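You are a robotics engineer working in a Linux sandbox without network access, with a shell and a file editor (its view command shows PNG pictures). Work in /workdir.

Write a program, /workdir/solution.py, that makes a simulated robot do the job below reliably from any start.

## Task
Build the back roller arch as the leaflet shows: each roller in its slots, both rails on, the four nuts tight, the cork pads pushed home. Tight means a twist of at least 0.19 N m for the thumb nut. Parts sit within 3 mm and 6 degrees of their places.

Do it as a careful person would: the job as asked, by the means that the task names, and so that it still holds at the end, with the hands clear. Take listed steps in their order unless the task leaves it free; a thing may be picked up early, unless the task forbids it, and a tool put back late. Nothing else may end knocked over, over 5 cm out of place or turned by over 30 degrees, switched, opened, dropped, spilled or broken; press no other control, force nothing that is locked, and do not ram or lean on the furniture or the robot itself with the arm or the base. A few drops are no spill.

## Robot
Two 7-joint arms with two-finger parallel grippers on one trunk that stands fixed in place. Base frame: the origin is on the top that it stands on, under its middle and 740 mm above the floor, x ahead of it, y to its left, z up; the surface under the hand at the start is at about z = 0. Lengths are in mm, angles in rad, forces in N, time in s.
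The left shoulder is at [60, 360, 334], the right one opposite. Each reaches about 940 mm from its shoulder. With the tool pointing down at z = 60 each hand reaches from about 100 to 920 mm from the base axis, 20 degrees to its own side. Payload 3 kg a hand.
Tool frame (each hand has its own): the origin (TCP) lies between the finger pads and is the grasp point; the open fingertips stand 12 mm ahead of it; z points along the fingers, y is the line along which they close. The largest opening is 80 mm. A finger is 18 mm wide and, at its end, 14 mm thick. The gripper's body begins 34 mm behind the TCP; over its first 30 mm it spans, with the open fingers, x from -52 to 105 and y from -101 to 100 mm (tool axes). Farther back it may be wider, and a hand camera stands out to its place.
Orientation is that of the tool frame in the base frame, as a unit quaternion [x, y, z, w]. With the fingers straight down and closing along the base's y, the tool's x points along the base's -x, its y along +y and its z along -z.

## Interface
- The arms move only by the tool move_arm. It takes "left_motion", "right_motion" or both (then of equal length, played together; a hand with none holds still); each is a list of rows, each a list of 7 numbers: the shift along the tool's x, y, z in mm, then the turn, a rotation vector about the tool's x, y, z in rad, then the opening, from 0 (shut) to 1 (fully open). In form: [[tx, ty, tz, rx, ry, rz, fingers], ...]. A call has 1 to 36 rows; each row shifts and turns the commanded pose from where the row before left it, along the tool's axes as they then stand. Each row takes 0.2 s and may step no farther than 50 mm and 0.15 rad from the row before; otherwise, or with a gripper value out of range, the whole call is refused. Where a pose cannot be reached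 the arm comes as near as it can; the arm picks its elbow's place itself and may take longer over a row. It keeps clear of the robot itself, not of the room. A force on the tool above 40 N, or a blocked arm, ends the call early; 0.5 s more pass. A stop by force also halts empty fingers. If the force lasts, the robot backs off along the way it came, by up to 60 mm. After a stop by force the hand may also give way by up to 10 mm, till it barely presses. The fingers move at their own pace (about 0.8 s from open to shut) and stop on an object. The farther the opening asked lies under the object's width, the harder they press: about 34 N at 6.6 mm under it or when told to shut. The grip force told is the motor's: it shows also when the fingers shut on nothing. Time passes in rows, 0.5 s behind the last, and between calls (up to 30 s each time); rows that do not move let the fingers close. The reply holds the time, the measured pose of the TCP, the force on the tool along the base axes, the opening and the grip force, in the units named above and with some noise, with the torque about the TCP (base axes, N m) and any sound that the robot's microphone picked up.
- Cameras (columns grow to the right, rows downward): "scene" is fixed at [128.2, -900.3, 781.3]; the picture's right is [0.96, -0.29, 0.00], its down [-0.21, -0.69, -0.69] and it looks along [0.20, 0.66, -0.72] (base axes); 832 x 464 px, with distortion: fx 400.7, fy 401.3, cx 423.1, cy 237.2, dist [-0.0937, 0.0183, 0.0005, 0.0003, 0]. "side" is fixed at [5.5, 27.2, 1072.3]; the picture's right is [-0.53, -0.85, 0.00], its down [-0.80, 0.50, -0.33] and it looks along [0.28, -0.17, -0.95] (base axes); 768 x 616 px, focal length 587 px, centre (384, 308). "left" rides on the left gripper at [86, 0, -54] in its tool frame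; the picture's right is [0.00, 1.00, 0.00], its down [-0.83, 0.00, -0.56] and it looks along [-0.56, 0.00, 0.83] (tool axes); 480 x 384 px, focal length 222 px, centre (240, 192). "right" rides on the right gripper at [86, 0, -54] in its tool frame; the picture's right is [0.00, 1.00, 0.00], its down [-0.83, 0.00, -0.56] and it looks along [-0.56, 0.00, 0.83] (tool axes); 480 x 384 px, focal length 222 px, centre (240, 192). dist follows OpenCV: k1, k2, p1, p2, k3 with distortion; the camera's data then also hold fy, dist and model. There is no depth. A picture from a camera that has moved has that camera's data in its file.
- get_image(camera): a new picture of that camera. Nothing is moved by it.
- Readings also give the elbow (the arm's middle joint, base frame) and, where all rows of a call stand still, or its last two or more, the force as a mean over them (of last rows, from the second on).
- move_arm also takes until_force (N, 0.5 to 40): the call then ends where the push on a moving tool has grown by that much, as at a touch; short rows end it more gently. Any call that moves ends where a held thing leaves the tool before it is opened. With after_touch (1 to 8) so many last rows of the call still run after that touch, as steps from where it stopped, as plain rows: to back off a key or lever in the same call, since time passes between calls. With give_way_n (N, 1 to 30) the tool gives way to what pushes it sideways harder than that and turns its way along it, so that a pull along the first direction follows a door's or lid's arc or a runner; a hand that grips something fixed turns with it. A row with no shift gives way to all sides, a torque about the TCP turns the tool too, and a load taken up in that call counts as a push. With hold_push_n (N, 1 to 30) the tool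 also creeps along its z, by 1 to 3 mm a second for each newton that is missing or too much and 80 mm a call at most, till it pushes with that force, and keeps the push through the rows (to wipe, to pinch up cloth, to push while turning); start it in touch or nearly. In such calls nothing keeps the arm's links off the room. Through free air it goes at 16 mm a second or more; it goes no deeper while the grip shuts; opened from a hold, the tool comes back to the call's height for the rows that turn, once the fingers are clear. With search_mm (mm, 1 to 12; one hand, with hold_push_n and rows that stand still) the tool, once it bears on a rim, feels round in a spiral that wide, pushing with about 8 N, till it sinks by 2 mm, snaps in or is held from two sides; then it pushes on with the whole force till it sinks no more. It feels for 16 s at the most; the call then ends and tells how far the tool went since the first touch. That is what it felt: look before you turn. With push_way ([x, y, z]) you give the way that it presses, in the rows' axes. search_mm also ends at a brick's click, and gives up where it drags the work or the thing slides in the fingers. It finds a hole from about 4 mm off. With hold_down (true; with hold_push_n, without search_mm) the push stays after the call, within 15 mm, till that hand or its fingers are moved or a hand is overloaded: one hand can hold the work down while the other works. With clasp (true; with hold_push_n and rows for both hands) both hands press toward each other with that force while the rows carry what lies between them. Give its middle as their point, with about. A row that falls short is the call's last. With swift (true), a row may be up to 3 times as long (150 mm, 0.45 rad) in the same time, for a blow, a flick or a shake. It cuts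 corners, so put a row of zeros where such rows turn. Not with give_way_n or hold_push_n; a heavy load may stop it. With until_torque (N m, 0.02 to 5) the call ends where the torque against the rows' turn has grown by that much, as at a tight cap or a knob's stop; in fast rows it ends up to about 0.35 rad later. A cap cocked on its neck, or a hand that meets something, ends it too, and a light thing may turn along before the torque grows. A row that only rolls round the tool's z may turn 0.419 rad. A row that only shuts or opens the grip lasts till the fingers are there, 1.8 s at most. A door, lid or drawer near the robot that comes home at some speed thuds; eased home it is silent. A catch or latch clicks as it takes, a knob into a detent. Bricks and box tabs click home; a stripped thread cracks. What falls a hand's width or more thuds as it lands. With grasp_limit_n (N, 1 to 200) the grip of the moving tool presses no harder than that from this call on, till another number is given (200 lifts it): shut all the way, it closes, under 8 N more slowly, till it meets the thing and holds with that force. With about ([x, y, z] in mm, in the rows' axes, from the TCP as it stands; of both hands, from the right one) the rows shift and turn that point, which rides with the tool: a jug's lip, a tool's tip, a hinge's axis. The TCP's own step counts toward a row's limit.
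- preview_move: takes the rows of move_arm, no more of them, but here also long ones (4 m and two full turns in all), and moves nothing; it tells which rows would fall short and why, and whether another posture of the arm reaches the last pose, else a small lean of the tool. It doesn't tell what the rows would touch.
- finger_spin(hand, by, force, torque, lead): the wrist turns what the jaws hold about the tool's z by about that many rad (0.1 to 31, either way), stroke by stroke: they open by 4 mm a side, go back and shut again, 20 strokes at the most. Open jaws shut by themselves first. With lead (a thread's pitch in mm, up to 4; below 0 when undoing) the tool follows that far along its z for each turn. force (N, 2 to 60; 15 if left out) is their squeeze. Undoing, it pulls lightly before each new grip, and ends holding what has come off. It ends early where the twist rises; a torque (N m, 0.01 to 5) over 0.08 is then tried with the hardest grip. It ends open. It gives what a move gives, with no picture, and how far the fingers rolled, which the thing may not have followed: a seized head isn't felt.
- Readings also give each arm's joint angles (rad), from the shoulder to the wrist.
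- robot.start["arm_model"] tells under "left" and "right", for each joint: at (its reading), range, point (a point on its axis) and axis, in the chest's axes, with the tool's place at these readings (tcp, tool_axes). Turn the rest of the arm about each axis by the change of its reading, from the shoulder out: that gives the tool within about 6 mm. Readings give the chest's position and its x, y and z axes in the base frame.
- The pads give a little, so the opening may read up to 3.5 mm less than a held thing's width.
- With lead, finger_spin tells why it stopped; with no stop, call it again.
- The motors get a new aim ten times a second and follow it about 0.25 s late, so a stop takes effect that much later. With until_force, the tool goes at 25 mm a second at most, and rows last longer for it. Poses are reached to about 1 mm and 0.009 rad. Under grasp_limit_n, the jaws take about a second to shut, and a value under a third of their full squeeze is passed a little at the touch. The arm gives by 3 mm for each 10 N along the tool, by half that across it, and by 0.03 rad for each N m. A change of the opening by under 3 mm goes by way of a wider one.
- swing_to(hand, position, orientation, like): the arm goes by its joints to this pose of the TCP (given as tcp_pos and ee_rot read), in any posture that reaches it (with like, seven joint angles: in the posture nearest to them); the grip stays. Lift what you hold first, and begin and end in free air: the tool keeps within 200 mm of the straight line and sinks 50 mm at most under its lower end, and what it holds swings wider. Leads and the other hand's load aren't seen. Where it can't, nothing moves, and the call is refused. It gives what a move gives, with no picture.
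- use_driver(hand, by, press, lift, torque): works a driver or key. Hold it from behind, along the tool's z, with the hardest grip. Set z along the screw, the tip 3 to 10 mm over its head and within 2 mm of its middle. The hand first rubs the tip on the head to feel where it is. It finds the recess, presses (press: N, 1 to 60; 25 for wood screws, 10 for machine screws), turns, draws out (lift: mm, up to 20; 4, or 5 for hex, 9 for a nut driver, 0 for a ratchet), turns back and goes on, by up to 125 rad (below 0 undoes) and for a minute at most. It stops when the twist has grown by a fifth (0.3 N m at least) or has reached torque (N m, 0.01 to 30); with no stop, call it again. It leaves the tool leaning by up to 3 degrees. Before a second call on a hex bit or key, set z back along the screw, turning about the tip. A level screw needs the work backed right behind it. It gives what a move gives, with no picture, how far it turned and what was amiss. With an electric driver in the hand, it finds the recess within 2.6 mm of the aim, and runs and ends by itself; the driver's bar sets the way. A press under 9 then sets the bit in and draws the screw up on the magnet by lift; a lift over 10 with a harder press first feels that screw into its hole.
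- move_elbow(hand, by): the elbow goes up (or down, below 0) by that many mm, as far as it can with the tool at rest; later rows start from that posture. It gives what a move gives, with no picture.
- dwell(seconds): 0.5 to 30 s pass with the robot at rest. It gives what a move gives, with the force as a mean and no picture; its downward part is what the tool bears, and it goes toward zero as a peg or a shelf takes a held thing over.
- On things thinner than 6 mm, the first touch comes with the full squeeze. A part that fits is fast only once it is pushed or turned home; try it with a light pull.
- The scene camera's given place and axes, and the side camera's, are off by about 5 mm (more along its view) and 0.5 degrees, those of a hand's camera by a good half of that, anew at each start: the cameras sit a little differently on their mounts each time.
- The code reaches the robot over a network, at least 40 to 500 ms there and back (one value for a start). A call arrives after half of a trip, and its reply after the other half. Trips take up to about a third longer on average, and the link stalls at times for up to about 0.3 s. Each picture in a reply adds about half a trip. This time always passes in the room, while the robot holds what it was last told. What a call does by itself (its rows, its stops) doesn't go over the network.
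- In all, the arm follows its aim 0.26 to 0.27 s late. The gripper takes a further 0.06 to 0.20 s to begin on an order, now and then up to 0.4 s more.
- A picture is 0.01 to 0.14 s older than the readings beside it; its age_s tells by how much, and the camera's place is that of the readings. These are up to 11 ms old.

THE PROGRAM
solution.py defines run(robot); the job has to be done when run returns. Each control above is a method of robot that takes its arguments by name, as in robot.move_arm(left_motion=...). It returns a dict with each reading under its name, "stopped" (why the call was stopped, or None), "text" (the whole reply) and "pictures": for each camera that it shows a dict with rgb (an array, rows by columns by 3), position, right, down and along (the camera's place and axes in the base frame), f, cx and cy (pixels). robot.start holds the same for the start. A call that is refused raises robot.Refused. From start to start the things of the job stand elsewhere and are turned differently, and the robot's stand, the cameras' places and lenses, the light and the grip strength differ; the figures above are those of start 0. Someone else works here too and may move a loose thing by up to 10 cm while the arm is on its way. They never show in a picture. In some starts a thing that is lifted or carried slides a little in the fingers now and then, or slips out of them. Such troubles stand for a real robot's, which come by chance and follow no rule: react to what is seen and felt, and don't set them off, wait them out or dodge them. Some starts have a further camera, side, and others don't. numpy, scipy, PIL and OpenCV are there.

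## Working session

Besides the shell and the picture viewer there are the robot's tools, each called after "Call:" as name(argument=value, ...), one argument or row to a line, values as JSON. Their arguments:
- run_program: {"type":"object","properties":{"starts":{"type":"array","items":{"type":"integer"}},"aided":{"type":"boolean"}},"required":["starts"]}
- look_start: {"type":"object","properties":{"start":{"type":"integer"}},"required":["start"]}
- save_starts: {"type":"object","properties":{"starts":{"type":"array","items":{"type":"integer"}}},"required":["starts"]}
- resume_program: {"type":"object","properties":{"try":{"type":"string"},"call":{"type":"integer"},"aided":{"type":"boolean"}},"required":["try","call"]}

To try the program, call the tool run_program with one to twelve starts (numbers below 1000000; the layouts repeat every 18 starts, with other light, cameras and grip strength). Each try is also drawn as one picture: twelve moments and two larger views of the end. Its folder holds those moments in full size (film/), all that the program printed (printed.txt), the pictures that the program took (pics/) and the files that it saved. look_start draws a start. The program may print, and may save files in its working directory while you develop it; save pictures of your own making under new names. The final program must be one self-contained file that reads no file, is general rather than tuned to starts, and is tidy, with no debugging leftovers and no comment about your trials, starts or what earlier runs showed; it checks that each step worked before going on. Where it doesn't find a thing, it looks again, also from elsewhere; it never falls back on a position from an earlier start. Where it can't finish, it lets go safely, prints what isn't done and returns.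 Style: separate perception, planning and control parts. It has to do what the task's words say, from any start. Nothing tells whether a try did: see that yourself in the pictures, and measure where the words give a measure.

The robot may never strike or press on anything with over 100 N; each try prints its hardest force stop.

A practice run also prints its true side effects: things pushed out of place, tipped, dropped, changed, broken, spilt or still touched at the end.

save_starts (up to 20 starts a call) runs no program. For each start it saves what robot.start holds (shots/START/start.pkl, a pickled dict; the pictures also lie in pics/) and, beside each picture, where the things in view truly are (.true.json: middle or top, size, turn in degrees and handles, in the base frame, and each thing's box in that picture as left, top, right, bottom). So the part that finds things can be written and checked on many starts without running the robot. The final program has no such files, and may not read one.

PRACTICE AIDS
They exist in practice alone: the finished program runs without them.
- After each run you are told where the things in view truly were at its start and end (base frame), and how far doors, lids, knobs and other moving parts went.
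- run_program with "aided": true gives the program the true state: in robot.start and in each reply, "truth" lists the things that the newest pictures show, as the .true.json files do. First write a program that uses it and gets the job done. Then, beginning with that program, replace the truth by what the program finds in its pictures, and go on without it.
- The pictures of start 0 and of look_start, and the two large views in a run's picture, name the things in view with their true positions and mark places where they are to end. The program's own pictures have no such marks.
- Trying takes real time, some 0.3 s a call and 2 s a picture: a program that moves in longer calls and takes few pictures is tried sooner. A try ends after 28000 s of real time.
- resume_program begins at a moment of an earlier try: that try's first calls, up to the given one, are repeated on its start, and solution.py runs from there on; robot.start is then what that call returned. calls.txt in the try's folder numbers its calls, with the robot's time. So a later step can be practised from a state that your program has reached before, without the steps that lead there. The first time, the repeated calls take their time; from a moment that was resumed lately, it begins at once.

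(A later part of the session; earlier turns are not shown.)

```bash
cd /workdir && cat src/60_control.py src/80_job.py
```

```text
# ======================================================================================
# Control
# ======================================================================================

class Link:
    """The calls to the robot, and its newest readings."""

    def __init__(self, robot):
        self.robot, self.readings = robot, robot.start

    def call(self, name, **arguments):
        """Runs one control; False if it was refused."""
        try:
            self.readings = getattr(self.robot, name)(**arguments)
        except self.robot.Refused as refusal:
            note('REFUSED', name, refusal)  # dev
            return False
        return True


class Hand:
    """Drives one arm and its gripper. It keeps track of the commanded pose, from which rows are counted."""

    def __init__(self, link, side):
        self.link, self.side = link, side
        self.aim, self.opening = self.tool, min(self.gap, WIDEST)

    def read(self, name):
        return np.array(self.link.readings[f'{self.side}_{name}'], float)

    @property
    def tool(self):
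        return pose(self.read('tcp_pos'), Rotation.from_quat(self.read('ee_rot')).as_matrix())

    @property
    def joints(self):
        return self.read('joint angles')

    @property
    def gap(self):
        return float(self.read('finger_gap'))

    @property
    def stopped(self):
        return bool(self.link.readings['stopped'])

    @property
    def twist(self):
        """The torque in N m that resists a turn about the tool's z."""
        return -self.read('wrist_torque') @ self.tool[:3, 2]

    def row(self, step=(0, 0, 0), rotation=(0, 0, 0)):
        return [*map(float, step), *map(float, rotation), self.opening / WIDEST]

    def rows_to(self, target, step=40.0, turn_step=0.14):
        """The rows of a straight move; the aim goes on to the target."""
        way, rotation = target[:3, 3] - self.aim[:3, 3], rotation_between(self.aim, target)
        count = int(max(length(way) / step, length(rotation) / turn_step)) + 1
        rows = [self.row(way @ between(self.aim, target, i / count)[:3, :3] / count, rotation / count)
                for i in range(count)]
        self.aim = target
        return rows

    def play(self, rows, **options):
        """Runs rows; True if they ran to their end."""
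        for first in range(0, len(rows), 36):
            done = self.link.call('move_arm', **{f'{self.side}_motion': rows[first:first + 36]}, **options)
            if not done or self.stopped or 'reach' in self.link.readings['text']:
                self.aim = self.tool
                return False
        return True

    def move(self, target, step=40.0, **options):
        """Goes straight to a pose; True if it got there."""
        return self.play(self.rows_to(target, step), **options)

    def creep(self, target, force=5.0, speed=25.0):
        """Goes slowly straight to a pose; False if the tool met something on the way."""
        return self.move(target, step=speed / 5, until_force=force)

    def align(self, target):
        """Goes to a pose through free air and corrects what the readings show to be off; True if it got there."""
        for _ in range(3):
            if not self.play(self.rows_to(target, step=20, turn_step=0.1) + [self.row()]):
                return False
            self.aim = self.tool
            if np.all(np.less(difference(self.aim, target), (0.35, 0.2))):
                break
        return True

    def roll_rows(self, roll, pitch=0.0):
        """The rows that roll the tool by so many rad about its z, following a thread; the aim goes along."""
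        count, sink = int(abs(roll) / 0.401) + 1, pitch * roll / (2 * np.pi)
        self.aim = self.aim @ shift(z=sink) @ turn(z=np.degrees(roll))
        return [self.row((0, 0, sink / count), (0, 0, roll / count))] * count

    def roll(self, roll, pitch=0.0, **options):
        return self.play(self.roll_rows(roll, pitch), **options)

    def rest(self, rows=1):
        self.play([self.row()] * rows)

    def open_to(self, opening):
        if opening != self.opening:
            self.opening = opening
            self.rest()

    def swing(self, target, joints):
        """Goes by the joints to a pose, in the given posture; False if the robot declines."""
        done = self.link.call('swing_to', hand=self.side, position=target[:3, 3].tolist(), like=joints.tolist(),
                              orientation=Rotation.from_matrix(target[:3, :3]).as_quat().tolist())
        if done:
            self.aim = self.tool if self.stopped else target
        return done

    def picture(self):
        """A picture from this hand's camera, once the arm has settled."""
        self.rest()
        return self.link.robot.get_image(camera=self.side)['pictures'][self.side]



class Setback(Exception):
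    """A move didn't work out as planned."""


Load = namedtuple('Load', 'side body in_hand')


class Rig:
    """Both arms at work in the scene: they travel round the things and each other, carry a part and take views."""

    def __init__(self, robot, scene):
        self.link, self.scene, self.load = Link(robot), scene, None
        self.hands = {side: Hand(self.link, side) for side in SIDES}
        self.arms = {side: Arm(robot.start['arm_model'][side], robot.start['chest position']) for side in SIDES}
        self.random = np.random.default_rng(0)

    def take(self, side, body):
        """Notes that a hand holds a body as it lies now."""
        self.load = Load(side, body, inverse(self.hands[side].aim) @ body.pose)

    def check_load(self):
        """Keeps the carried part's pose up to date, and notices when it has left the fingers."""
        if self.load:
            side, body, in_hand = self.load
            body.pose = self.hands[side].aim @ in_hand
            if self.hands[side].gap < HANDLING[body.kind].width - 6:
                self.load = None
                self.scene.lose(body)
                raise Setback(f'a {body.kind.name} slipped out of the fingers')

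    def planner(self, side):
        carried = [self.load.body] if self.load and self.load.side == side else []
        return ArmPlanner(self.arms[side], self.hands[side].joints, Obstacles(self.scene.clouds(*carried)),
                          self.arms[OTHER[side]], self.hands[OTHER[side]].joints)

    def travel(self, side, tool, joints):
        """Brings a hand to a pose in a given posture; False if no way was found."""
        hand, barred, load = self.hands[side], [], np.zeros((0, 3))
        if self.load and self.load.side == side:
            load = apply(self.load.in_hand, self.load.body.kind.sparse)
        for _ in range(5):
            path = self.planner(side).route(joints, hand.gap, load, barred, self.random)
            if path is None: note('no route')  # dev
            for posture in path or ():
                if not hand.swing(tool if posture is joints else self.arms[side].tool(posture), posture):
                    barred.append(posture)
                    break
                if hand.stopped:
                    hand.rest(4)
                    self.check_load()
                    raise Setback('an arm was stopped on its way')
                self.check_load()
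                if posture is joints:
                    return True
        return False

    def park(self, side, point):
        """Takes an arm out of the way of work at a point."""
        posture = park_posture(self.arms[side], point)
        if np.abs(posture - self.hands[side].joints).max() > 0.25:
            self.travel(side, self.arms[side].tool(posture), posture)

    def view(self, side):
        hand, arm, other = self.hands[side], self.arms[side], self.arms[OTHER[side]]
        picture = hand.picture()
        balls = np.vstack([POLE, arm.base, arm.balls(hand.joints)[arm.part_of_ball < 5],
                           other.base, other.balls(self.hands[OTHER[side]].joints)])
        view = View(self.scene.cameras[side], picture, hand.read('tcp_pos'), hand.gap, balls)
        view.truth = picture.get('truth')  # dev
        hand.aim = view.tool
        self.check_load()
        self.scene.notice_gaps(view, self.load and self.load.body)
        return view

    def look(self, side, target, distance, unlike=(), slants=(0, 22, 40)):
        """A list with a view of the target that differs from those given; empty if the hand can't get one."""
        viewpoints = self.planner(side).viewpoints(np.asarray(target, float), distance, self.hands[side].gap,
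                                                   [view.tool for view in unlike], slants)
        return next(([self.view(side)] for tool, joints in viewpoints[:3] if self.travel(side, tool, joints)), [])

    def look_around(self, target, distances, views=(), slants=(0, 22, 40)):
        """Adds views of a target from several sides, by whichever hand is placed better."""
        views, fresh = list(views), []
        for side in sorted(SIDES, key=lambda side: abs(length(target[:2] - self.arms[side].shoulder[:2]) - 420)):
            if not fresh:
                self.park(OTHER[side], target)
                for distance in distances:
                    fresh += self.look(side, target, distance, views + fresh, slants)
        return views + fresh


# ======================================================================================
# The job: the steps in their order
# ======================================================================================

STATIONS = {'left': [(340, 480), (380, 240), (380, 0), (150, 0)],
            'right': [(150, -680), (380, -740), (380, -490), (380, -240)]}
MOST_SETBACKS = 8


class Job:
    """Surveys the table, then fills seat after seat in the leaflet's order, planning anew after each move."""

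    def __init__(self, robot):
        self.scene = Scene()
        self.rig = Rig(robot, self.scene)
        self.fitter = Fitter(self.rig)

    def draw_back(self):
        """Takes both hands up and away from whatever may stand at the back of the table."""
        for hand in self.rig.hands.values():
            x, y, z = hand.tool[:3, 3]
            hand.move(pose((min(x, 400), y, max(z, 350)), hand.tool[:3, :3]))

    def sweep_table(self, offset=(0, 0), distance=400):
        views = []
        for side, spots in STATIONS.items():
            for spot in np.add(spots, offset):
                self.rig.park(OTHER[side], spot)
                views += self.rig.look(side, (*spot, 0), distance, slants=(0, 10))
        return views

    def survey(self):
        """Finds the frame, calibrates the cameras on it, and then maps all else."""
        scene, views = self.scene, self.sweep_table()
        if not scene.spot_frame(views):
            views += self.sweep_table((-50, 90), 340)
            if not scene.spot_frame(views):
                raise Setback('the frame was not found')
        for side in SIDES[::-1]:
            self.rig.park(OTHER[side], scene.frame.middle)
            own = []
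            for distance in (300, 230, 230):
                own += self.rig.look(side, scene.frame.middle, distance, own, slants=(15, 30))
            views += own
        calibrate(scene.frame, views, [])
        scene.add_missing(views)
        scene.room = Room(views, scene.bodies)

    def search_lost(self):
        """Looks for each lost thing around its last place."""
        while self.scene.lost:
            body, views = self.scene.lost.pop(), []
            spot, missing = body.middle * (1, 1, 0), self.scene.missing(body.kind)
            for distances in ((260, 260), (340, 340)):
                if missing and self.scene.missing(body.kind) >= missing:
                    views = self.rig.look_around(spot, distances, views)
                    self.scene.add_missing(views, area_around(spot, 200 + body.kind.radius), any_way_up=True)

    def advance(self, kind):
        """Makes one move towards building in a part of this kind."""
        if not self.scene.loose(kind):
            self.scene.add_missing(self.sweep_table(self.rig.random.uniform(-90, 90, 2), 340), any_way_up=True)
        if not self.scene.loose(kind):
            raise Setback(f'a {kind.name} was not found')
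        plan = plan_move(self.scene, self.rig.arms, self.fitter.failures, kind)
        if not plan:
            raise Setback(f'no way was found to fetch a {kind.name}')
        note_plan(self, plan)  # dev
        self.fitter.carry_out(plan)

    def work(self):
        """Goes on until all seats are filled."""
        if self.rig.load:
            self.fitter.empty_hand()
        if not self.scene.room:
            self.draw_back()
            self.survey()
        while kind := next((kind for kind in STEPS if self.scene.free_seats(kind)), None):
            self.search_lost()
            self.advance(kind)

    def finish(self):
        for side in SIDES:
            self.rig.park(side, (400, 0))


def run(robot):
    job = Job(robot)
    for _ in range(MOST_SETBACKS):
        try:
            job.work()
            break
        except Setback as setback:
            note('SETBACK', setback)  # dev
            print(f'Setback: {setback}.')
    job.finish()
    left = [f'{len(seats)} x {kind.name}' for kind in STEPS if (seats := job.scene.free_seats(kind))]
    print('Not done: ' + ', '.join(left) + '.' if left else 'The arch is built.')
```

```bash
cd /workdir && cat src/70_skills.py; cat dev/trace.py dev/ed.py dev/lg.sh
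```

```text
# ======================================================================================
# The job: single moves with a part
# ======================================================================================

SLIDES = [np.array((x, 0, z, 0, pitch, 0)) for x, z, pitch in
          [(0, 5, 0), (0, 10, 0)] + [(x, z, 0) for x in both_ways(5, 11) for z in (0, 6)]
          + [(0, 2, pitch) for pitch in both_ways(6, 13, 22)]]
PROBES = [(0, 0), (0, 0), (1.2, 0), (-1.2, 0), (0, 1.2), (0, -1.2), (2.2, 0), (-2.2, 0), (0, 2.2), (0, -2.2)]
TIGHT, THREAD_PITCH = 0.19, 1.0


class Fitter:
    """Carries out planned moves and checks each. One that fails raises a Setback, with the hand in free air."""

    def __init__(self, rig):
        self.rig, self.scene, self.failures = rig, rig.scene, {side: [] for side in SIDES}

    def planner(self, body, seats=()):
        return PartPlanner(self.scene, self.rig.arms, self.failures, body, seats)

    def fail(self, reach, reason):
        self.failures[reach.side].append(reach.tool)
        raise Setback(reason)

    def go(self, reach, tool, joints):
        """Makes room for a reach and travels to one of its ends."""
        self.rig.park(OTHER[reach.side], reach.tool[:3, 3])
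        if not self.rig.travel(reach.side, tool, joints):
            self.fail(reach, 'an arm found no way')

    def sight(self, side, body):
        """Measures a lying part from close by. Gives the correction of its pose."""
        before, view = body.pose, self.rig.view(side)
        if body in self.scene.bodies and not self.scene.remeasure(body, [view]):
            self.scene.lose(body)
        if self.scene.lost or difference(before, body.pose)[0] > 5:
            raise Setback('something has been moved')
        if body.kind is NUT:
            body.pose = pose(body.pose[:3, 3], before[:3, :3])
        return body.pose @ inverse(before)

    def shove(self, plan):
        """Pushes a part along the table with the shut fingertips."""
        hand, body = self.rig.hands[plan.start.side], plan.body
        hand.open_to(0)
        self.go(plan.start, raised(plan.start.tool), plan.start.raised)
        correction = self.sight(hand.side, body)
        start = correction @ plan.start.tool
        way = correction[:3, :3] @ (plan.way + RUN_UP * unit(plan.way))
        done = hand.align(raised(start)) and hand.creep(start) and hand.creep(shift(*way) @ start, force=12)
        gone = max(0, dot(hand.tool[:3, 3] - start[:3, 3], unit(way)) - RUN_UP)
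        body.pose = shift(*gone * unit(way)) @ body.pose
        hand.move(shift(*-min(gone, 3) * unit(way)) @ hand.aim)
        hand.move(raised(hand.aim), step=15)
        self.scene.lose(body)
        if not done:
            self.fail(plan.start, f'a {body.kind.name} could not be pushed')

    def pick(self, body, reach):
        """Grips a lying part and lifts it."""
        hand, handling = self.rig.hands[reach.side], HANDLING[body.kind]
        hand.open_to(handling.opening)
        self.go(reach, backed(reach.tool), reach.backed)
        tool = self.sight(hand.side, body) @ reach.tool
        there = hand.align(tool @ shift(z=-45)) and hand.creep(tool, force=4, speed=20)
        if there:
            hand.open_to(0)
        if not there or abs(hand.gap - handling.width) > 3:
            hand.open_to(handling.opening)
            hand.move(backed(tool), step=15)
            self.scene.lose(body)
            self.fail(reach, f'a {body.kind.name} could not be gripped')
        hand.aim = hand.tool
        self.rig.take(hand.side, body)
        lifted = hand.creep(raised(tool), force=12)
        hand.rest(1 if lifted else 4)
        self.rig.check_load()
        if not lifted:
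            hand.creep(tool)
            self.let_go(handling.opening)
            self.scene.lose(body)
            self.fail(reach, f'a {body.kind.name} could not be lifted')

    def let_go(self, opening):
        hand, self.rig.load = self.rig.hands[self.rig.load.side], None
        hand.open_to(opening)
        hand.move(hand.aim @ shift(z=-20), step=6)
        hand.move(hand.aim @ shift(z=20 - BACK_OFF), step=20)

    def measure_load(self, views):
        """Measures how the part lies in the fingers, since it may have slid."""
        side, body, _ = self.rig.load
        leeway = np.maximum(IN_HAND, (0, 1.5, 0, 5, 0, 0) if body.kind is RAIL else 0)
        if self.scene.remeasure(body, views, leeway, self.rig.hands[side].aim[:3, :3], SLIDES):
            self.rig.take(side, body)

    def tool_for(self, place, like):
        """The tool pose that brings the carried part to a place, as much like a given one as the part allows."""
        _, body, in_hand = self.rig.load
        turns = [flip.pose for flip in FLIPS]
        if body.kind.spin_axis is not None:
            turns = [flip @ turn(*spin * np.eye(3)[body.kind.spin_axis]) for flip in turns for spin in range(360)]
        return max((place @ twist @ inverse(in_hand) for twist in turns),
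                   key=lambda tool: np.trace(tool[:3, :3].T @ like[:3, :3]))

    def lay_down(self, reach, place):
        """Sets the carried part down on the table."""
        hand, body = self.rig.hands[reach.side], self.rig.load.body
        self.go(reach, raised(reach.tool), reach.raised)
        self.measure_load([self.rig.view(hand.side)])
        tool = self.tool_for(place, reach.tool)
        if hand.align(shift(z=40) @ tool) and hand.creep(shift(z=6) @ tool, force=4):
            hand.creep(shift(z=-2) @ tool, force=3, speed=8)
        self.rig.check_load()
        if body.pose[2, 3] > place[2, 3] + 4:
            hand.move(raised(tool), step=15)
            self.fail(reach, f'a {body.kind.name} could not be set down')
        self.let_go(HANDLING[body.kind].opening)
        body.pose = place

    def watch_rail(self, side):
        """Views of the carried rail's nearer end by the other hand, since the fingers hide it from their own."""
        rail, watcher, views = self.rig.load.body, OTHER[side], []
        ends = apply(rail.pose, [(x, 0, 0) for x in both_ways(STUD_X - 10)])
        end = min(ends, key=lambda point: length(point - self.rig.arms[watcher].shoulder))
        for distance in (170, 190, 260, 330):
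            if len(views) < 2:
                views += self.rig.look(watcher, end, distance, views, slants=(30, 45, 60))
        return views

    def aim_at_seat(self, reach, seat):
        """Measures the frame and the part over it. Gives the tool pose that has the part on its seat."""
        views = self.watch_rail(reach.side) if self.rig.load.body.kind is RAIL else []
        views.append(self.rig.view(reach.side))
        self.measure_load(views)
        self.scene.remeasure(self.scene.frame, views)
        return self.tool_for(self.scene.frame.pose @ seat, reach.tool)

    def come_to_seat(self, reach, grip, seat):
        """Brings the carried part over its seat, wherever the frame stands by now. Gives the reach for that."""
        hand, frame = self.rig.hands[reach.side], self.scene.frame
        for _ in range(3):
            high = raised(raised(reach.tool))
            posture = self.rig.planner(hand.side).posture(high, reach.raised, within=0.7, pull=3)
            self.go(reach, *((high, posture[0]) if posture else (raised(reach.tool), reach.raised)))
            before, view = frame.pose, self.rig.view(hand.side)
            self.measure_load([view])
            if not self.scene.remeasure(frame, [view]):
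                self.scene.find_frame_again(self.rig.look_around(frame.middle, (330, 330)))
            elif np.all(np.less(difference(before, frame.pose), (6, 2))):
                return reach
            reach = self.planner(self.rig.load.body).put(hand.side, grip, seat)
            if not reach:
                break
        raise Setback('the frame is not where it was')

    def lower_onto_seat(self, reach, seat):
        """Lowers the carried part into its slots or onto its studs or pegs, feeling for them if need be."""
        hand, body = self.rig.hands[reach.side], self.rig.load.body
        handling, home = HANDLING[body.kind], self.tool_for(self.scene.frame.pose @ seat, reach.tool)
        hand.align(shift(z=handling.clear + 12) @ home)
        for count, (along, across) in enumerate(PROBES):
            if count in (0, 1, 6):
                home = self.aim_at_seat(reach, seat)
            goal = shift(*(self.scene.frame.pose @ seat)[:3, :2] @ (along, across)) @ home
            if hand.align(shift(z=handling.clear) @ goal):
                torque = hand.read('wrist_torque')
                hand.creep(shift(z=handling.drop - 0.5) @ goal, force=4, speed=10)
                self.rig.check_load()
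                height, tipping = hand.tool[2, 3] - goal[2, 3], (hand.read('wrist_torque') - torque) @ goal[:3, 1]
                note('  lowered', count, 'height', height, 'tipping', tipping, hand.read('force'))  # dev
                if height < handling.drop + 2.5 and (body.kind is not RAIL or abs(tipping) < 0.1):
                    return goal
                hand.creep(shift(z=handling.clear) @ goal, force=12)
        hand.move(raised(hand.aim), step=15)
        self.fail(reach, f'a {body.kind.name} would not go onto its seat')

    def screw(self, stud):
        """Runs the held nut down its stud, stroke by stroke, and tightens it. Gives the greatest twist felt."""
        hand = self.rig.hands[self.rig.load.side]
        back, on = self.rig.planner(hand.side).free_roll(hand.joints, 0)
        back = max(back, min(on, 2) - 4)
        on, start, self.rig.load = min(on, back + 4), hand.tool, None
        start = pose((*stud[:2, 3], SCREWING_HEIGHT), (turn(z=heading(start @ DOWN)) @ DOWN)[:3, :3])

        def rolled(roll, sink=0.0):
            return start @ shift(z=sink) @ turn(z=np.degrees(roll))

        hand.creep(hand.aim @ shift(z=3), force=3, speed=8)
        roll, turned = 0.0, 0.0
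        while turned < 75:
            if on > roll and not hand.roll(on - roll, THREAD_PITCH, until_torque=0.15):
                break
            turned += on - roll
            hand.open_to(HANDLING[NUT].release)
            hand.aim = hand.tool
            hand.play(hand.rows_to(rolled(on)) + hand.roll_rows(back - on))
            hand.open_to(0)
            roll = back
        twists = [hand.twist]
        for _ in range(6):
            hand.roll(0.06)
            twists.append(hand.twist)
        note('  screwed', turned, (back, on), twists, hand.read('gripper_force'))  # dev
        hand.open_to(HANDLING[NUT].release)
        hand.aim = hand.tool
        hand.move(backed(hand.aim), step=15)
        return max(twists)

    def press_home(self, body, seat):
        """Presses a part down with the shut fingertips. Gives how high it then stands over its seat."""
        place = self.scene.frame.pose @ seat
        outwards = 4 * np.sign(seat[1, 3]) if body.kind is RAIL else 0
        reach = self.planner(body).press(place @ shift(0, outwards, body.kind.corners[:, 2].max()))
        if not reach:
            return np.inf
        hand = self.rig.hands[reach.side]
        hand.open_to(0)
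        self.go(reach, raised(reach.tool), reach.raised)
        if hand.align(shift(z=25) @ reach.tool) and hand.creep(shift(z=9) @ reach.tool):
            hand.creep(shift(z=-12) @ reach.tool, force=26 if body.kind is PAD else 10, speed=8)
        height = hand.tool[2, 3] - reach.tool[2, 3]
        note('  pressed', height, hand.read('force'))  # dev
        hand.move(raised(reach.tool), step=15)
        return height

    def seat_error(self, body, seat, views):
        """How far in mm and degrees the views show a part to be off a seat."""
        place = self.scene.frame.pose @ seat
        body.pose, body.seat = place, None
        if not self.scene.remeasure(body, views, ON_SEAT, place[:3, :3], [np.eye(6)[2] * z for z in (5, 10, 17)]):
            return np.inf, np.inf
        axis = body.kind.spin_axis
        distance, turned = difference(place, body.pose)
        return distance, turned if axis is None else angle(place[:3, axis], body.pose[:3, axis])

    def confirm(self, body, seat, views):
        """Marks a part as built in if it is seen on its seat; else it is lost. True if it is."""
        for again in (False, True):
            if again:
                views = self.rig.look_around(apply(self.scene.frame.pose @ seat, body.kind.middle),
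                                             (200, 200, 240), slants=(30, 45))
            self.scene.remeasure(self.scene.frame, views)
            error = self.seat_error(body, seat, views)
            note('  seat error', error)  # dev
            if np.all(np.less(error, (2.5, 4) if again else (1.8, 3))):
                body.pose, body.seat = self.scene.frame.pose @ seat, seat
                return True
        if np.isinf(error[0]):
            self.scene.lose(body)
        return False

    def build_in(self, reach, grip, seat):
        """Fits the carried part to its seat."""
        body = self.rig.load.body
        reach = self.come_to_seat(reach, grip, seat)
        self.lower_onto_seat(reach, seat)
        if body.kind is NUT:
            self.screw(self.scene.frame.pose @ seat)
        else:
            self.let_go(HANDLING[body.kind].release)
        body.pose = self.scene.frame.pose @ seat
        if body.kind is PAD:
            self.press_home(body, seat)
        if not self.confirm(body, seat, [self.rig.view(side) for side in SIDES
                                         if length(self.rig.hands[side].tool[:3, 3] - body.middle) < 400]):
            self.fail(reach, f'a {body.kind.name} does not sit right')

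    def carry_out(self, plan):
        if isinstance(plan, Shove):
            self.shove(plan)
            return
        self.pick(plan.body, plan.pick)
        if plan.seat is None:
            self.lay_down(plan.put, level(plan.body.kind, plan.put.tool @ inverse(plan.grip.pose)))
        else:
            self.build_in(plan.put, plan.grip, plan.seat)

    def empty_hand(self):
        """Sets a part that is still in hand down at a free place."""
        side, body, in_hand = self.rig.load
        planner, grip = self.planner(body), Option(0, inverse(in_hand))
        for place in planner.free_places([side]):
            if reach := planner.hold(side, place, grip, HANDLING[body.kind].opening):
                self.lay_down(reach, place)
                return
        raise Setback(f'there is no place to set a {body.kind.name} down')


# ---- development wrapper (not part of the final program) ----
import pickle as _pickle, time as _time, traceback as _tb
np.set_printoptions(precision=2, suppress=True, linewidth=200)
_LOG = open('log.txt', 'w'); _NOW = [0.0, 0]
def _fmt(a):
    if isinstance(a, np.ndarray) and a.shape == (4, 4):
        return '<%.1f %.1f %.1f|%.1f %.1f %.1f>' % (*a[:3, 3], *Rotation.from_matrix(a[:3, :3] @ (DOWN[:3, :3] if a[2, 2] < -0.2 else np.eye(3))).as_euler('ZYX', degrees=True))
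    if isinstance(a, Body): return a.kind.name + _fmt(a.pose)
    if isinstance(a, (float, np.floating)): return '%.2f' % a
    if isinstance(a, (list, tuple)): return '[' + ' '.join(map(_fmt, a)) + ']'
    return str(a)
def note(*a): print('%.0f #%d' % tuple(_NOW), *map(_fmt, a), file=_LOG, flush=True)
_TK = {'frame': 'arch frame', 'rail': 'curved rail'}
def versus(body, views):
    ts = [t for v in views for t in (getattr(v, 'truth', None) or []) if t['name'] == _TK.get(body.kind.name, body.kind.name)]
    if not ts: return ''
    t = min(ts, key=lambda t: length(body.middle - t['centre']))
    dy = (heading(body.pose) - t['yaw'] + 45) % 90 - 45 if body.kind is not NUT else 0
    return 'ERR %s yaw %.1f tilt %s' % ((body.middle - t['centre']).round(1), dy, t.get('tilt'))
def note_plan(job, p):
    S = job.scene
    if not hasattr(note_plan, 'f'): note_plan.f = open('scenes.pkl', 'wb'); _pickle.dump({k: v for k, v in vars(S.room).items() if k != 'cloud'}, note_plan.f)
    _pickle.dump((_NOW[1], [(b.kind.name, b.pose, b.seat) for b in S.bodies], {s: (c.mount, c.tints) for s, c in S.cameras.items()}), note_plan.f); note_plan.f.flush()
    if p is None: return
    if isinstance(p, Shove): note('PLAN shove', p.body, p.start.side, p.start.tool, p.way, p.cost)
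    else: note('PLAN', type(p).__name__, p.body, p.pick.side, p.pick.tool, '->', 'aside' if p.seat is None else p.seat[:2, 3], p.put.tool, p.cost)
class _Traced:
    def __init__(s, robot):
        s.r = robot; s.start = robot.start; s.Refused = robot.Refused; s.f = open('trace.pkl', 'wb'); s.c = open('moves.txt', 'w')
        _pickle.dump(('start', {}, {k: v for k, v in robot.start.items() if k != 'pictures'}), s.f)
    def __getattr__(s, name):
        def call(**k):
            _NOW[1] += 1; t0 = _time.time()
            try: r = getattr(s.r, name)(**k)
            except s.r.Refused as e:
                _pickle.dump((name, k, str(e)), s.f); raise
            keep = dict(r)
            if name == 'get_image':
                for p in r['pictures'].values(): p['truth'] = r.get('truth')
                keep['pictures'] = {c: dict(p, rgb=cv2.imencode('.png', p['rgb'])[1]) for c, p in r['pictures'].items()}
            elif 't' in r:
                _NOW[0] = r['t']; h = k.get('hand') or ('left' if 'left_motion' in k else 'right')
                say = [l for l in r['text'].split('\n') if not l.startswith(('left_', 'right_', 'chest', 't:', 'left joints', 'right joints', 'stops so', 'truth'))]
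                print('%.0f #%d' % tuple(_NOW), name[:5], h[0], len(k.get(h + '_motion', [])), _fmt(pose(r[h + '_tcp_pos'], Rotation.from_quat(r[h + '_ee_rot']).as_matrix())), 'F', r[h + '_force'], 'M', r[h + '_wrist_torque'], 'gap', r[h + '_finger_gap'], '%.1fs' % (_time.time() - t0), *[x[:130] for x in say], file=s.c, flush=True)
            _pickle.dump((name, k, keep), s.f); s.f.flush()
            return r
        return call
_run = run
def run(robot):
    t0, c0 = _time.time(), _time.process_time()
    try: _run(_Traced(robot))
    except Exception:
        note(_tb.format_exc()); raise
    finally: note('real', _time.time() - t0, 'cpu', _time.process_time() - c0)
import glob
def sub(f,a,b,n=1):
    f=glob.glob('/workdir/src/%s*'%f)[0];s=open(f).read(); assert s.count(a)>=1,(f,a)
    assert n==0 or s.count(a)==1,('many',f,a)
    open(f,'w').write(s.replace(a,b))
def block(f,start,end,new):
    """replace from start up to (not including) end; end None = to the file's end"""
    f=glob.glob('/workdir/src/%s*'%f)[0];s=open(f).read(); assert s.count(start)==1,(s.count(start),f,start)
    i=s.index(start);j=len(s) if end is None else s.index(end,i+1)
    open(f,'w').write(s[:i]+new+s[j:])
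#!/bin/bash
# lg.sh run from to [m]: merged log between call numbers
d=$(ls -d /workdir/runs/$1); ( grep -v "${X:- cand }" $d/log.txt; [ -n "$4" ] && sed 's/ [0-9.]*s\( \|$\)/ /; s/the commanded pose.*//; s/stopped in row/STOP/; s/the force on the tool//; s/, /,/g' $d/moves.txt ) | awk -v a=$2 -v b=$3 '{n=substr($2,2)+0; if(n>=a&&n<=b) print n, ($3~/^(move_|swing|finge)/?0:1), $0}' | sort -s -n -k1,1 -k2,2 | cut -d' ' -f4- | sed 's/ roller//; s/thumb //; s/cork //; s/ -\?0.0 -\?0.0>/>/g; s/  */ /g; s/Transfer //; s/ col [0-9.]* spr/ s/; s/ yaw -\?0.[0-4] tilt 0//; s/moved //' | cut -c1-${W:-170} | uniq
```

```bash
cd /workdir && cat src/40_perception.py
```

```text
# ======================================================================================
# Perception: pictures
# ======================================================================================

# Each material is a streak in the plane of log(red / green) and log(blue / green), counted from the table's colour.
COLOURS = {'table': ((-0.04, 0.03), (0.07, -0.05)), 'paper': ((0.18, -0.12), (0.26, -0.22)),
           'walnut': ((0.32, -0.16), (0.58, -0.39)), 'wood': ((0.33, -0.35), (0.55, -0.75)),
           'brass': ((0.18, -0.33), (0.42, -1.2)), 'teal': ((-0.18, -0.08), (-1.0, -0.08))}


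def chroma(image):
    logs = np.log(cv2.GaussianBlur(image, (0, 0), 0.7) + 10)
    return np.dstack([logs[..., 0] - logs[..., 1], logs[..., 2] - logs[..., 1]])


class Camera:
    """What is known of one hand camera: how it sits on the hand and which tint it gives the table."""

    def __init__(self):
        self.mount, self.tints = CAMERA_MOUNT, []

    def learn_tint(self, image):
        tints = chroma(image)[::4, ::4].reshape(-1, 2)
        bluish = tints[(tints[:, 1] - tints[:, 0] > 0.12) & (tints[:, 0] > -0.45)]
        if len(bluish) > len(tints) / 10:
            self.tints.append(np.median(bluish, axis=0))

    @property
    def tint(self):
        return np.median(self.tints or [(-0.2, 0.13)], axis=0).astype(np.float32)


class View:
    """One picture of a hand camera, with the pose it was taken from and the robot's own parts in it."""

    def __init__(self, camera, picture, position, gap, robot_balls):
        axes = np.column_stack([picture['right'], picture['down'], picture['along']])
        self.tool = pose(position, Rotation.from_matrix(axes @ CAMERA_MOUNT[:3, :3].T).as_matrix())
        self.camera, self.image, self.robot_balls = camera, picture['rgb'].astype(np.float32), robot_balls
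        self.focal, self.centre = picture['f'], np.array([picture['cx'], picture['cy']]) - 0.5
        self.hand = Body(hand_shape(round(gap), with_camera=False), self.tool)
        camera.learn_tint(self.image)

    @property
    def pose(self):
        return self.tool @ self.camera.mount

    @property
    def eye(self):
        return self.pose[:3, 3]

    def project(self, points):
        local = apply(inverse(self.pose), points)
        return local[:, :2] / np.maximum(local[:, 2:], 0.1) * self.focal + self.centre

    def from_plane(self, origin, cell):
        """The homography from the cells (column along y, row along x) of a level grid to pixels."""
        lens = np.array([[self.focal, 0, self.centre[0]], [0, self.focal, self.centre[1]], [0, 0, 1]])
        return lens @ inverse(self.pose)[:3] @ np.column_stack([(0, cell, 0, 0), (cell, 0, 0, 0), (*origin, 1)])

    @cached_property
    def colours(self):
        """For each material, how likely each pixel shows it."""
        tints, weights = chroma(self.image) - self.camera.tint, {}
        for name, ends in COLOURS.items():
            start, end = np.float32(ends)
            along = np.clip((tints - start) @ (end - start) / dot(end - start, end - start), 0, 1)
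            off = tints - start - along[..., None] * (end - start)
            weights[name] = 1 / (1 + (off[..., 0] ** 2 + off[..., 1] ** 2) / 0.04 ** 2) ** 3
        total = sum(weights.values()) + 3e-4
        shares = {name: weight / total for name, weight in weights.items()}
        glare = np.clip((self.image[..., 0] - 205) / 30, 0, 1) * (1 - shares['table'] - shares['wood'])
        return {**shares, 'brass': np.maximum(shares['brass'], glare), 'wood': shares['wood'] + 0.8 * shares['brass']}

    def paint(self, cover, pieces):
        """Paints convex pieces into a map that tells for each pixel up to which height things are hidden."""
        cover, to_camera = cover.copy(), inverse(self.pose)
        fresh = np.full_like(cover, -FAR)
        for piece in sorted(pieces, key=lambda corners: corners[:, 2].max()):
            local = apply(to_camera, piece)
            ahead, behind = local[local[:, 2] > 5], local[local[:, 2] <= 5][:, None]
            cut = behind + (ahead - behind) * ((5 - behind[..., 2:]) / (ahead - behind)[..., 2:])
            local = np.vstack([ahead, cut.reshape(-1, 3)])
            if len(local):
                outline = np.round(local[:, :2] / local[:, 2:] * self.focal + self.centre).astype(np.int32)
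                cv2.fillConvexPoly(fresh, cv2.convexHull(outline), float(piece[:, 2].max()))
        return np.maximum(cover, cv2.dilate(fresh, np.ones((3, 3))))

    @cached_property
    def robot_cover(self):
        return self.paint(np.full(self.image.shape[:2], -FAR, np.float32),
                          [ball[:3] + ball[3] * GLOBE for ball in self.robot_balls])

    def cover(self, bodies):
        return self.paint(self.robot_cover, [apply(body.pose, piece) for body in [self.hand, *bodies]
                                             for piece in body.kind.pieces])

    def sees(self, points, bodies):
        """Which points are in the picture and hidden neither by the robot nor by the bodies."""
        pixels = np.round(self.project(points)).astype(int)
        seen = np.all((pixels > 2) & (pixels < np.array(self.image.shape[1::-1]) - 3), axis=1)
        seen[seen] = points[seen, 2] > self.robot_cover[pixels[seen, 1], pixels[seen, 0]]
        seen[seen] = ~self.hand.hides(points[seen], self.eye, grown=0.8)
        for body in bodies:
            seen[seen] = ~body.hides(points[seen], self.eye)
        return seen

    def edge_offsets(self, pixels, normals, reach):
        """How far along each normal the likeliest edge lies, in pixels, and how strong it is."""
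        step = 0.25 if reach < 5 else 0.5
        offsets = np.arange(-reach - 2, reach + 2.01, step)
        profiles = 0
        for aside in (-0.8, 0, 0.8):
            at = (pixels + aside * normals[:, ::-1] * (1, -1))[:, None] + offsets[:, None] * normals[:, None]
            profiles += cv2.remap(self.image, np.float32(at), None, cv2.INTER_LINEAR, borderMode=cv2.BORDER_REPLICATE)
        slopes = length(ndimage.gaussian_filter1d(profiles / 3, 0.6 / step, axis=1, order=1)) / step
        before, here, after, offsets = slopes[:, :-2], slopes[:, 1:-1], slopes[:, 2:], offsets[1:-1]
        peaks = (here >= before) & (here > after) & (np.abs(offsets) <= reach)
        best = np.arange(len(pixels)), np.argmax(peaks * np.sqrt(here) * np.exp(-(offsets / reach) ** 2), axis=1)
        fine = 0.5 * (before - after)[best] / np.minimum((before + after - 2 * here)[best], -1e-6)
        return offsets[best[1]] + step * np.clip(fine, -1, 1), (peaks * here)[best]


# ======================================================================================
# Perception: measuring a thing by its edges
# ======================================================================================

# How far a thing may be from its guess: mm along x, y, z, then degrees about them.
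ON_TABLE = (30, 30, 0.02, 0.01, 0.01, 20)
LEVEL = (30, 30, 5, 0.05, 0.05, 20)
ANYHOW = (10, 10, 10, 8, 8, 8)
ON_SEAT = (1.5, 1.5, 6, 3, 3, 1.5)
IN_HAND = (6, 0.4, 4, 0.5, 8, 0.4)
Match = namedtuple('Match', 'points gradients offsets weights')
Fit = namedtuple('Fit', 'body support colour spread')


def outline(body, view, others):
    """Indices of the body's edge points that show as edges in the view."""
    points, _, normals_a, normals_b = body.kind.edges
    rays = apply(inverse(body.pose), view.eye) - points
    front_a, front_b = dot(rays, normals_a) > 0, dot(rays, normals_b) > 0
    some = np.flatnonzero((front_a != front_b) | (front_a & front_b & (dot(normals_a, normals_b) < 0.6)))
    return some[view.sees(apply(body.pose, points[some]), [body, *others])]


def match_edges(body, view, some, reach):
    """For some edge points of a body: how many pixels off they are, and how that changes as they move."""
    camera = view.pose
    points = apply(body.pose, body.kind.edges.points[some])
    local = apply(inverse(camera), points)
    tangents = body.kind.edges.tangents[some] @ (camera[:3, :3].T @ body.pose[:3, :3]).T
    flat = local[:, :2] / local[:, 2:]
    along = (tangents[:, :2] - flat * tangents[:, 2:]) * view.focal / local[:, 2:]
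    normals = unit(along[:, ::-1] * (1, -1))
    offsets, strengths = view.edge_offsets(view.project(points), normals, reach)
    gradients = np.c_[normals, -dot(normals, flat)] * view.focal / local[:, 2:] @ camera[:3, :3].T
    scale = np.minimum(1, 1.5 / length(gradients))
    return Match(points, gradients * scale[:, None], offsets * scale, np.clip((strengths - 3) / 9, 0, 1))


def twist_rows(match, about):
    """How the offsets answer to a small shift and turn along the axes of a pose."""
    moments = np.cross(match.points - about[:3, 3], match.gradients) * np.pi / 180
    return np.hstack([match.gradients @ about[:3, :3], moments @ about[:3, :3]])


def twisted(twist):
    return shift(*twist[:3]) @ turn(*twist[3:])


def robust_step(rows, offsets, weights, reach, so_far, leeway):
    """The change of the unknowns that best explains the offsets, outliers aside."""
    step, stiffness = np.zeros(len(so_far)), 1 / np.square(leeway)
    for tolerance in np.linspace(reach / 1.5, max(0.3, reach / 5), 5):
        trusted = rows.T * (weights / (1 + ((offsets - rows @ step) / tolerance) ** 2) ** 2)
        step = np.linalg.solve(trusted @ rows + np.diag(stiffness), trusted @ offsets - stiffness * so_far)
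    return step


def colour_share(body, colour, views, others):
    """How much of the body's visible surface has a colour; None if hardly any of it is in view."""
    points, normals = body.kind.skin
    some = thinned(points, body.kind.radius / 8)
    points, normals = apply(body.pose, points[some]), normals[some] @ body.pose[:3, :3].T
    shares = []
    for view in views:
        facing = points[(angle(normals, view.eye - points) < 60) & (normals[:, 2] > 0.3)]
        columns, rows = np.round(view.project(facing[view.sees(facing, [body, *others])])).astype(int).T
        shares.extend(view.colours[colour][rows, columns])
    return np.mean(shares) if len(shares) >= 5 else None


def fit(kind, guess, views, others, leeway=ON_TABLE, axes=np.eye(3), reach=5.0):
    """Moves a thing from a guess until its edges lie on those in the pictures.

    The support is the share of its edges that were found, for the direction of movement where that is least;
    the spread is how far its farthest point could be off, in mm.
    """
    body, so_far = Body(kind, guess), np.zeros(6)
    about = pose(body.middle, axes)
    for count, span in enumerate(np.geomspace(reach, 1.5, 4).tolist() + [1.5]):
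        if count in (0, 2):
            shown = [(view, some) for view in views for some in [outline(body, view, others)] if len(some) > 4]
        if not shown:
            return Fit(Body(kind, guess), 0.0, None, np.inf)
        match = Match(*map(np.concatenate, zip(*[match_edges(body, view, some, span) for view, some in shown])))
        rows = twist_rows(match, about)
        step = robust_step(rows, match.offsets, match.weights, span, so_far, leeway)
        so_far += step
        body.pose = about @ twisted(so_far) @ inverse(about) @ guess
    found = np.minimum(1, 3 * match.weights) * np.exp(-((match.offsets - rows @ step) / 0.7) ** 2)
    per_mm = np.repeat([1, 180 / np.pi / kind.radius], 3)
    rows, free = rows * per_mm, np.array(leeway) > 1
    sure, expected = (rows.T * found) @ rows, rows.T @ rows
    support = (sure.diagonal()[free] + 0.3) / (expected.diagonal()[free] + 0.3)
    sure += np.diag(np.square(per_mm / leeway))
    if kind.spin_axis is not None:
        spin = np.r_[0, 0, 0, body.pose[:3, kind.spin_axis] @ axes]
        sure += 100 * np.outer(spin, spin)
    colour = colour_share(body, kind.colour, views, others)
    return Fit(body, support.min(), colour, np.linalg.eigvalsh(sure)[0] ** -0.5)


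def calibrate(frame, views, others):
    """Corrects the cameras' mounts, and the frame's pose, until all views agree on the frame."""
    cameras = list(dict.fromkeys(view.camera for view in views))
    leeway = np.r_[ON_TABLE, np.tile((3, 3, 6, 0.4, 0.4, 0.4), len(cameras))]
    so_far = np.zeros(len(leeway))
    for count, reach in enumerate((11, 9, 7, 5, 4, 3, 2, 1.5, 1.5)):
        if count in (0, 5):
            shown = [(view, some) for view in views for some in [outline(frame, view, others)] if len(some) > 4]
        matches, blocks = [match_edges(frame, view, some, reach) for view, some in shown], []
        for (view, _), match in zip(shown, matches):
            blocks.append([twist_rows(match, frame.pose)]
                          + [-twist_rows(match, view.pose) * (camera is view.camera) for camera in cameras])
        match = Match(*map(np.concatenate, zip(*matches)))
        step = robust_step(np.block(blocks), match.offsets, match.weights, reach, so_far, leeway)
        so_far += step
        frame.pose = frame.pose @ twisted(step[:6])
        for camera, twist in zip(cameras, step[6:].reshape(-1, 6)):
            camera.mount = camera.mount @ twisted(twist)


# ======================================================================================
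# Perception: searching the table
# ======================================================================================

WHOLE_TABLE = ((-60, -1050), (780, 690))
CELL, LAYER = 3.0, 6.0
SURE = 0.35


def area_around(point, reach):
    return point[:2] - reach, point[:2] + reach


class Sweep:
    """Level maps of an area at any height, each pieced together from what several views show there."""

    def __init__(self, views, area, others, cell=CELL):
        self.origin, self.cell = np.array(area[0], float), cell
        self.size = ((np.array(area[1]) - self.origin) / cell).astype(int)
        self.xs, self.ys = (np.float32(start + cell * np.arange(count)) for start, count in zip(self.origin, self.size))
        self.views = [(view, view.cover(others)) for view in views]

    def warps(self, colour, z):
        """For each view: the map of a colour, the map of the hidden heights, and each cell's depth in the view."""
        for view, cover in self.views:
            maps = cv2.warpPerspective(cv2.merge([view.colours[colour], cover]), view.from_plane((*self.origin, z), self.cell),
                                       self.size[::-1], flags=cv2.INTER_LINEAR | cv2.WARP_INVERSE_MAP, borderValue=(0, 1e4))
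            a, b, c, d = np.float32(inverse(view.pose)[2])
            yield maps[..., 0], maps[..., 1], (a * self.xs + c * z + d)[:, None] + b * self.ys

    def layer(self, colour, z):
        """How surely each cell shows the colour in all views that see it."""
        total, weights = 0, 0
        for shown, cover, depth in self.warps(colour, z):
            weight = ((cover < 0) & (depth > 30)) * (200 / np.maximum(depth, 200)) ** 3
            total, weights = total + weight * shown, weights + weight
        return np.float32((total + 0.004) / (weights + 0.01)) ** 2

    def guesses(self, kind, rest, count):
        """The poses at which the thing's top and its surroundings best match the maps, with their scores."""
        points, weights = template(kind, rest.pose)
        levels, border = np.round(points[:, 2] / LAYER), int(length(points[:, :2]).max() / self.cell) + 1
        layers = {level: np.pad(self.layer(kind.colour, level * LAYER), border) for level in set(levels)}
        best, best_yaw = np.full(self.size, -1, np.float32), np.zeros(self.size)
        for yaw in np.arange(-rest.span / 2, rest.span / 2, min(10, np.degrees(6 / kind.radius))):
            cells = np.round(apply(turn(z=yaw), points)[:, :2] / self.cell).astype(int) + border
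            score = np.zeros_like(best)
            for (i, j), level, weight in zip(cells, levels, weights):
                cv2.scaleAdd(layers[level][i:i + self.size[0], j:j + self.size[1]], weight, score, score)
            best_yaw[score > best], best = yaw, np.maximum(best, score)
        peaks = np.argwhere((best == ndimage.maximum_filter(best, 13)) & (best > 0.12))
        peaks = sorted(map(tuple, peaks), key=lambda peak: -best[peak])[:count]
        return [(best[i, j], shift(self.xs[i], self.ys[j]) @ turn(z=best_yaw[i, j]) @ rest.pose) for i, j in peaks]


def template(kind, rest):
    """Points on the top of a lying thing, with positive weights, and just beside it, with negative ones."""
    points = apply(rest, kind.cloud)
    origin = points[:, :2].min(0) - 4.5 * kind.spacing
    cells = ((points[:, :2] - origin) / kind.spacing).astype(int)
    heights = np.full(cells.max(0) + 5, -1.0)
    np.maximum.at(heights, tuple(cells.T), points[:, 2])
    filled = ndimage.binary_closing(heights >= 0)
    nearest = ndimage.distance_transform_edt(heights < 0, return_distances=False, return_indices=True)
    away = ndimage.distance_transform_edt(~filled)
    groups = []
    for region in (ndimage.binary_erosion(filled), (away > 1.1) & (away < 2.3)):
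        group = np.c_[origin + (np.argwhere(region) + 0.5) * kind.spacing, heights[tuple(nearest)][region]]
        groups.append(spread_out(group[group[:, 2] < 130], 50))
    return np.vstack(groups), np.repeat([1 / len(groups[0]), -1 / len(groups[1])], list(map(len, groups)))


def overlap(a, b):
    """Whether two bodies would take up the same room."""
    if length(a.middle - b.middle) > a.kind.radius + b.kind.radius:
        return False
    return np.mean(b.gaps(apply(a.pose, a.kind.skin.points[::5])) < -1) > 0.04


def nearest_views(views, point, count=5):
    """The nearest views that have the point well in the picture."""
    showing = [view for view in views if angle(view.pose[:3, 2], point - view.eye) < 55]
    return sorted(showing, key=lambda view: length(point - view.eye))[:count]


def quality(found):
    return found.support * (0.7 if found.colour is None else min(1.0, found.colour / 0.6))


def search(kind, views, others, count, area=WHOLE_TABLE, any_way_up=False):
    """Up to count things of a kind that the views show in an area, apart from the bodies already known."""
    sweep, fits = Sweep(views, area, others), []
    for rest in kind.rests if any_way_up else kind.rests[:1]:
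        for score, guess in sweep.guesses(kind, rest, count + 4):
            near, leeway = nearest_views(views, guess[:3, 3]), LEVEL if kind in ROLLERS else ON_TABLE
            found = max((fit(kind, shift(z=z) @ guess, near, others, leeway) for z in ((0, 6) if kind in ROLLERS else (0,))),
                        key=quality)
            note('   cand', found.body, 'score', score, 'sup', found.support, 'col', found.colour, 'spr', found.spread)  # dev
            fits.append((score + 2 * quality(found), found))
    accepted = []
    for merit, found in sorted(fits, key=lambda pair: -pair[0]):
        if (merit > 1.1 and found.colour and quality(found) > SURE
                and not any(overlap(found.body, other) for other in [*others, *accepted])):
            accepted.append(found.body)
            found.body.merit = quality(found), found  # dev
    return accepted[:count]


# ======================================================================================
# Perception: the whole scene
# ======================================================================================

def broad(cells, width):
    """Those of the marked cells that lie in patches at least so many cells wide."""
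    return ndimage.binary_opening(cells, np.ones((width, width)))


class Room:
    """The table top and whatever stands on it that has no model: a map of heights, carved by the views."""
    CELL, TALL = 6.0, 700.0

    def __init__(self, views, bodies):
        sweep = Sweep(views, WHOLE_TABLE, bodies, self.CELL)
        x, y = np.meshgrid(sweep.xs, sweep.ys, indexing='ij')
        self.grid, ground = np.dstack([x, y]), sweep.layer('table', 0)
        taken = np.zeros(ground.shape, bool)
        for body in bodies:
            taken[self.cells(body.cloud)] = True
        taken = ndimage.binary_dilation(taken, iterations=2)
        labels = ndimage.label(broad(ground > 0.5, 5))[0]
        table = labels == np.argmax(np.bincount(labels[labels > 0]))
        nearest, farthest = x.min(0, where=table, initial=1e4), x.max(0, where=table, initial=0)
        beyond = x > np.percentile(farthest[farthest > farthest.max() - 70], 20)
        self.on_table = ((x > np.percentile(nearest, 20) + 20) & ~beyond
                         & (y > np.median(y.min(1, where=table, initial=0)) + 20))
        strange = ((ground < 0.08) | ((ground < 0.25) & (x > 500))) & self.on_table & ~taken
        bulky = broad(ndimage.binary_closing(broad(strange, 3), iterations=3) | strange, 5)
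        self.heights = np.maximum(self.carve(sweep, bulky, table), 15 * broad(strange, 2))
        self.heights[beyond] = self.TALL
        self.bare = ndimage.binary_erosion(((ground > 0.4) | taken) & self.on_table, iterations=2)

    def cells(self, points):
        cells = np.round((points[..., :2] - self.grid[0, 0]) / self.CELL).astype(int)
        return tuple(np.moveaxis(np.clip(cells, 0, np.array(self.grid.shape[:2]) - 1), -1, 0))

    def carve(self, sweep, standing, table):
        """Each cell's column rises until a view sees the table or a known thing through it."""
        heights = np.zeros(standing.shape)
        for z in (20, 40, 60, 80, 100, 130, 170):
            heights[standing] = z
            for (view, _), (shown, cover, depth) in zip(sweep.views, sweep.warps('table', z)):
                below = view.eye[:2] + (self.grid - view.eye[:2]) * view.eye[2] / max(view.eye[2] - z, 1)
                through = (depth > 30) & (cover < min(z, 90)) & ((cover > 0) | (shown > 0.9) & table[self.cells(below)])
                standing = standing & ~broad(through, 3)
        return ndimage.grey_closing(np.where(standing, self.TALL, heights), 7) * (heights > 0)

    def explain(self, body):
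        """Takes a body that was found later off the map."""
        taken = np.zeros(self.heights.shape, bool)
        taken[self.cells(body.cloud)] = True
        self.heights[ndimage.binary_dilation(taken, iterations=3) & (self.heights < 70)] = 0
        vars(self).pop('cloud', None)

    def is_on_table(self, points):
        return self.on_table[self.cells(points)].all()

    def is_bare(self, points):
        return self.bare[self.cells(points)].all()

    @cached_property
    def cloud(self):
        beside = ndimage.minimum_filter(self.heights, 3)
        low = (self.heights > 0) & (self.heights < self.TALL)
        points = [np.c_[self.grid[low], self.heights[low]]]
        for z in (*range(6, 130, 8), *range(130, int(self.TALL), 20)):
            wall = self.grid[(beside < z) & (z < self.heights)]
            points.append(np.c_[wall, np.full(len(wall), z)])
        return np.vstack(points)


def unseen_room():
    """A lid over all that might stand on the table, to keep above until the table has been seen."""
    grid = np.mgrid[-100:900:20, -1100:900:20].reshape(2, -1).T
    return np.c_[grid, np.interp(grid[:, 0], (440, 660, 680), (100, 400, 900))]


class Scene:
    """What is known of the table and of the things on it."""
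    COUNTS = {LEAFLET: 1, RAIL: 2, BALL: 2, SMOOTH: 2, RACKS[0]: 1, RACKS[1]: 1, PAD: 2, RIDGED: 3, NUT: 4}

    def __init__(self):
        self.cameras = {side: Camera() for side in SIDES}
        self.bodies, self.lost, self.frame, self.room = [], [], None, None

    def others(self, *bodies):
        return [body for body in self.bodies if body not in bodies]

    def loose(self, kind):
        return [body for body in self.bodies if body.kind is kind and body.seat is None]

    def free_seats(self, kind):
        return [seat for seat in STEPS[kind] if not any(body.seat is seat for body in self.bodies)]

    def missing(self, kind):
        return self.COUNTS[kind] - sum(body.kind is kind for body in self.bodies)

    def clouds(self, *without):
        return [self.room.cloud if self.room else unseen_room()] + [body.cloud for body in self.others(*without)]

    def move_frame(self, place):
        self.frame.pose = place
        for body in self.bodies:
            if body.seat is not None:
                body.pose = place @ body.seat

    def spot_frame(self, views):
        """Finds the frame roughly, by its colour alone; True if it is there."""
        for score, guess in Sweep(views, WHOLE_TABLE, []).guesses(FRAME, FRAME.rests[0], 1):
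            if score > 0.4:
                self.frame = Body(FRAME, guess)
                self.bodies = [self.frame]
                return True
        return False

    def add_missing(self, views, area=WHOLE_TABLE, any_way_up=False):
        """Searches twice, since the things found first explain what hides the others."""
        for kind in 2 * list(self.COUNTS):
            for body in search(kind, views, self.bodies, self.missing(kind), area, any_way_up) if self.missing(kind) else ():
                note('found', body, body.merit[0])  # dev
                self.bodies.append(body)
                if self.room:
                    self.room.explain(body)

    def lose(self, body):
        """Notes that a body has to be searched for around its last place."""
        if body in self.bodies:
            note('lost', body)  # dev
            self.bodies.remove(body)
            self.lost.append(body)

    def notice_gaps(self, view, *without):
        """Loses the things in whose place the view shows the bare table."""
        for body in self.others(self.frame, *without):
            if body.seat is None and body.kind is not LEAFLET and length(body.middle - view.eye) < 400:
                if (colour_share(body, 'table', [view], self.others(body)) or 0) > 0.6:
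                    self.lose(body)

    def remeasure(self, body, views, leeway=ON_TABLE, axes=np.eye(3), nudges=()):
        """Corrects a body's pose; False if the views don't show it there. Nudges are twists to further guesses."""
        about, fits = pose(body.middle, axes), []
        for nudge in (np.zeros(6), *nudges):
            guess = about @ twisted(nudge) @ inverse(about) @ body.pose
            fits.append(fit(body.kind, guess, views, self.others(body), leeway, axes, reach=7))
            if quality(fits[0]) > 0.6:
                break
        found = max(fits, key=quality)
        note('  fit', found.body, 'moved', difference(body.pose, found.body.pose), 'sup', found.support, 'col', found.colour, 'spr', found.spread, len(fits), versus(found.body, views))  # dev
        if quality(found) > SURE:
            body.pose = found.body.pose
            self.move_frame(self.frame.pose)
        return quality(found) > SURE

    def find_frame_again(self, views):
        """Finds the frame near its last place, with all that is built into it; True if it is there."""
        old, standing = self.frame.pose, [body for body in self.others(self.frame) if body.seat is None]
        for _, guess in Sweep(views, area_around(old[:3, 3], 380), []).guesses(FRAME, FRAME.rests[0], 3):
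            guess = min((guess, guess @ turn(z=180)), key=lambda place: difference(old, place)[1])
            self.move_frame(fit(FRAME, guess, views, standing, reach=8).body.pose)
            if self.remeasure(self.frame, views):
                return True
        self.move_frame(old)
        return False
```

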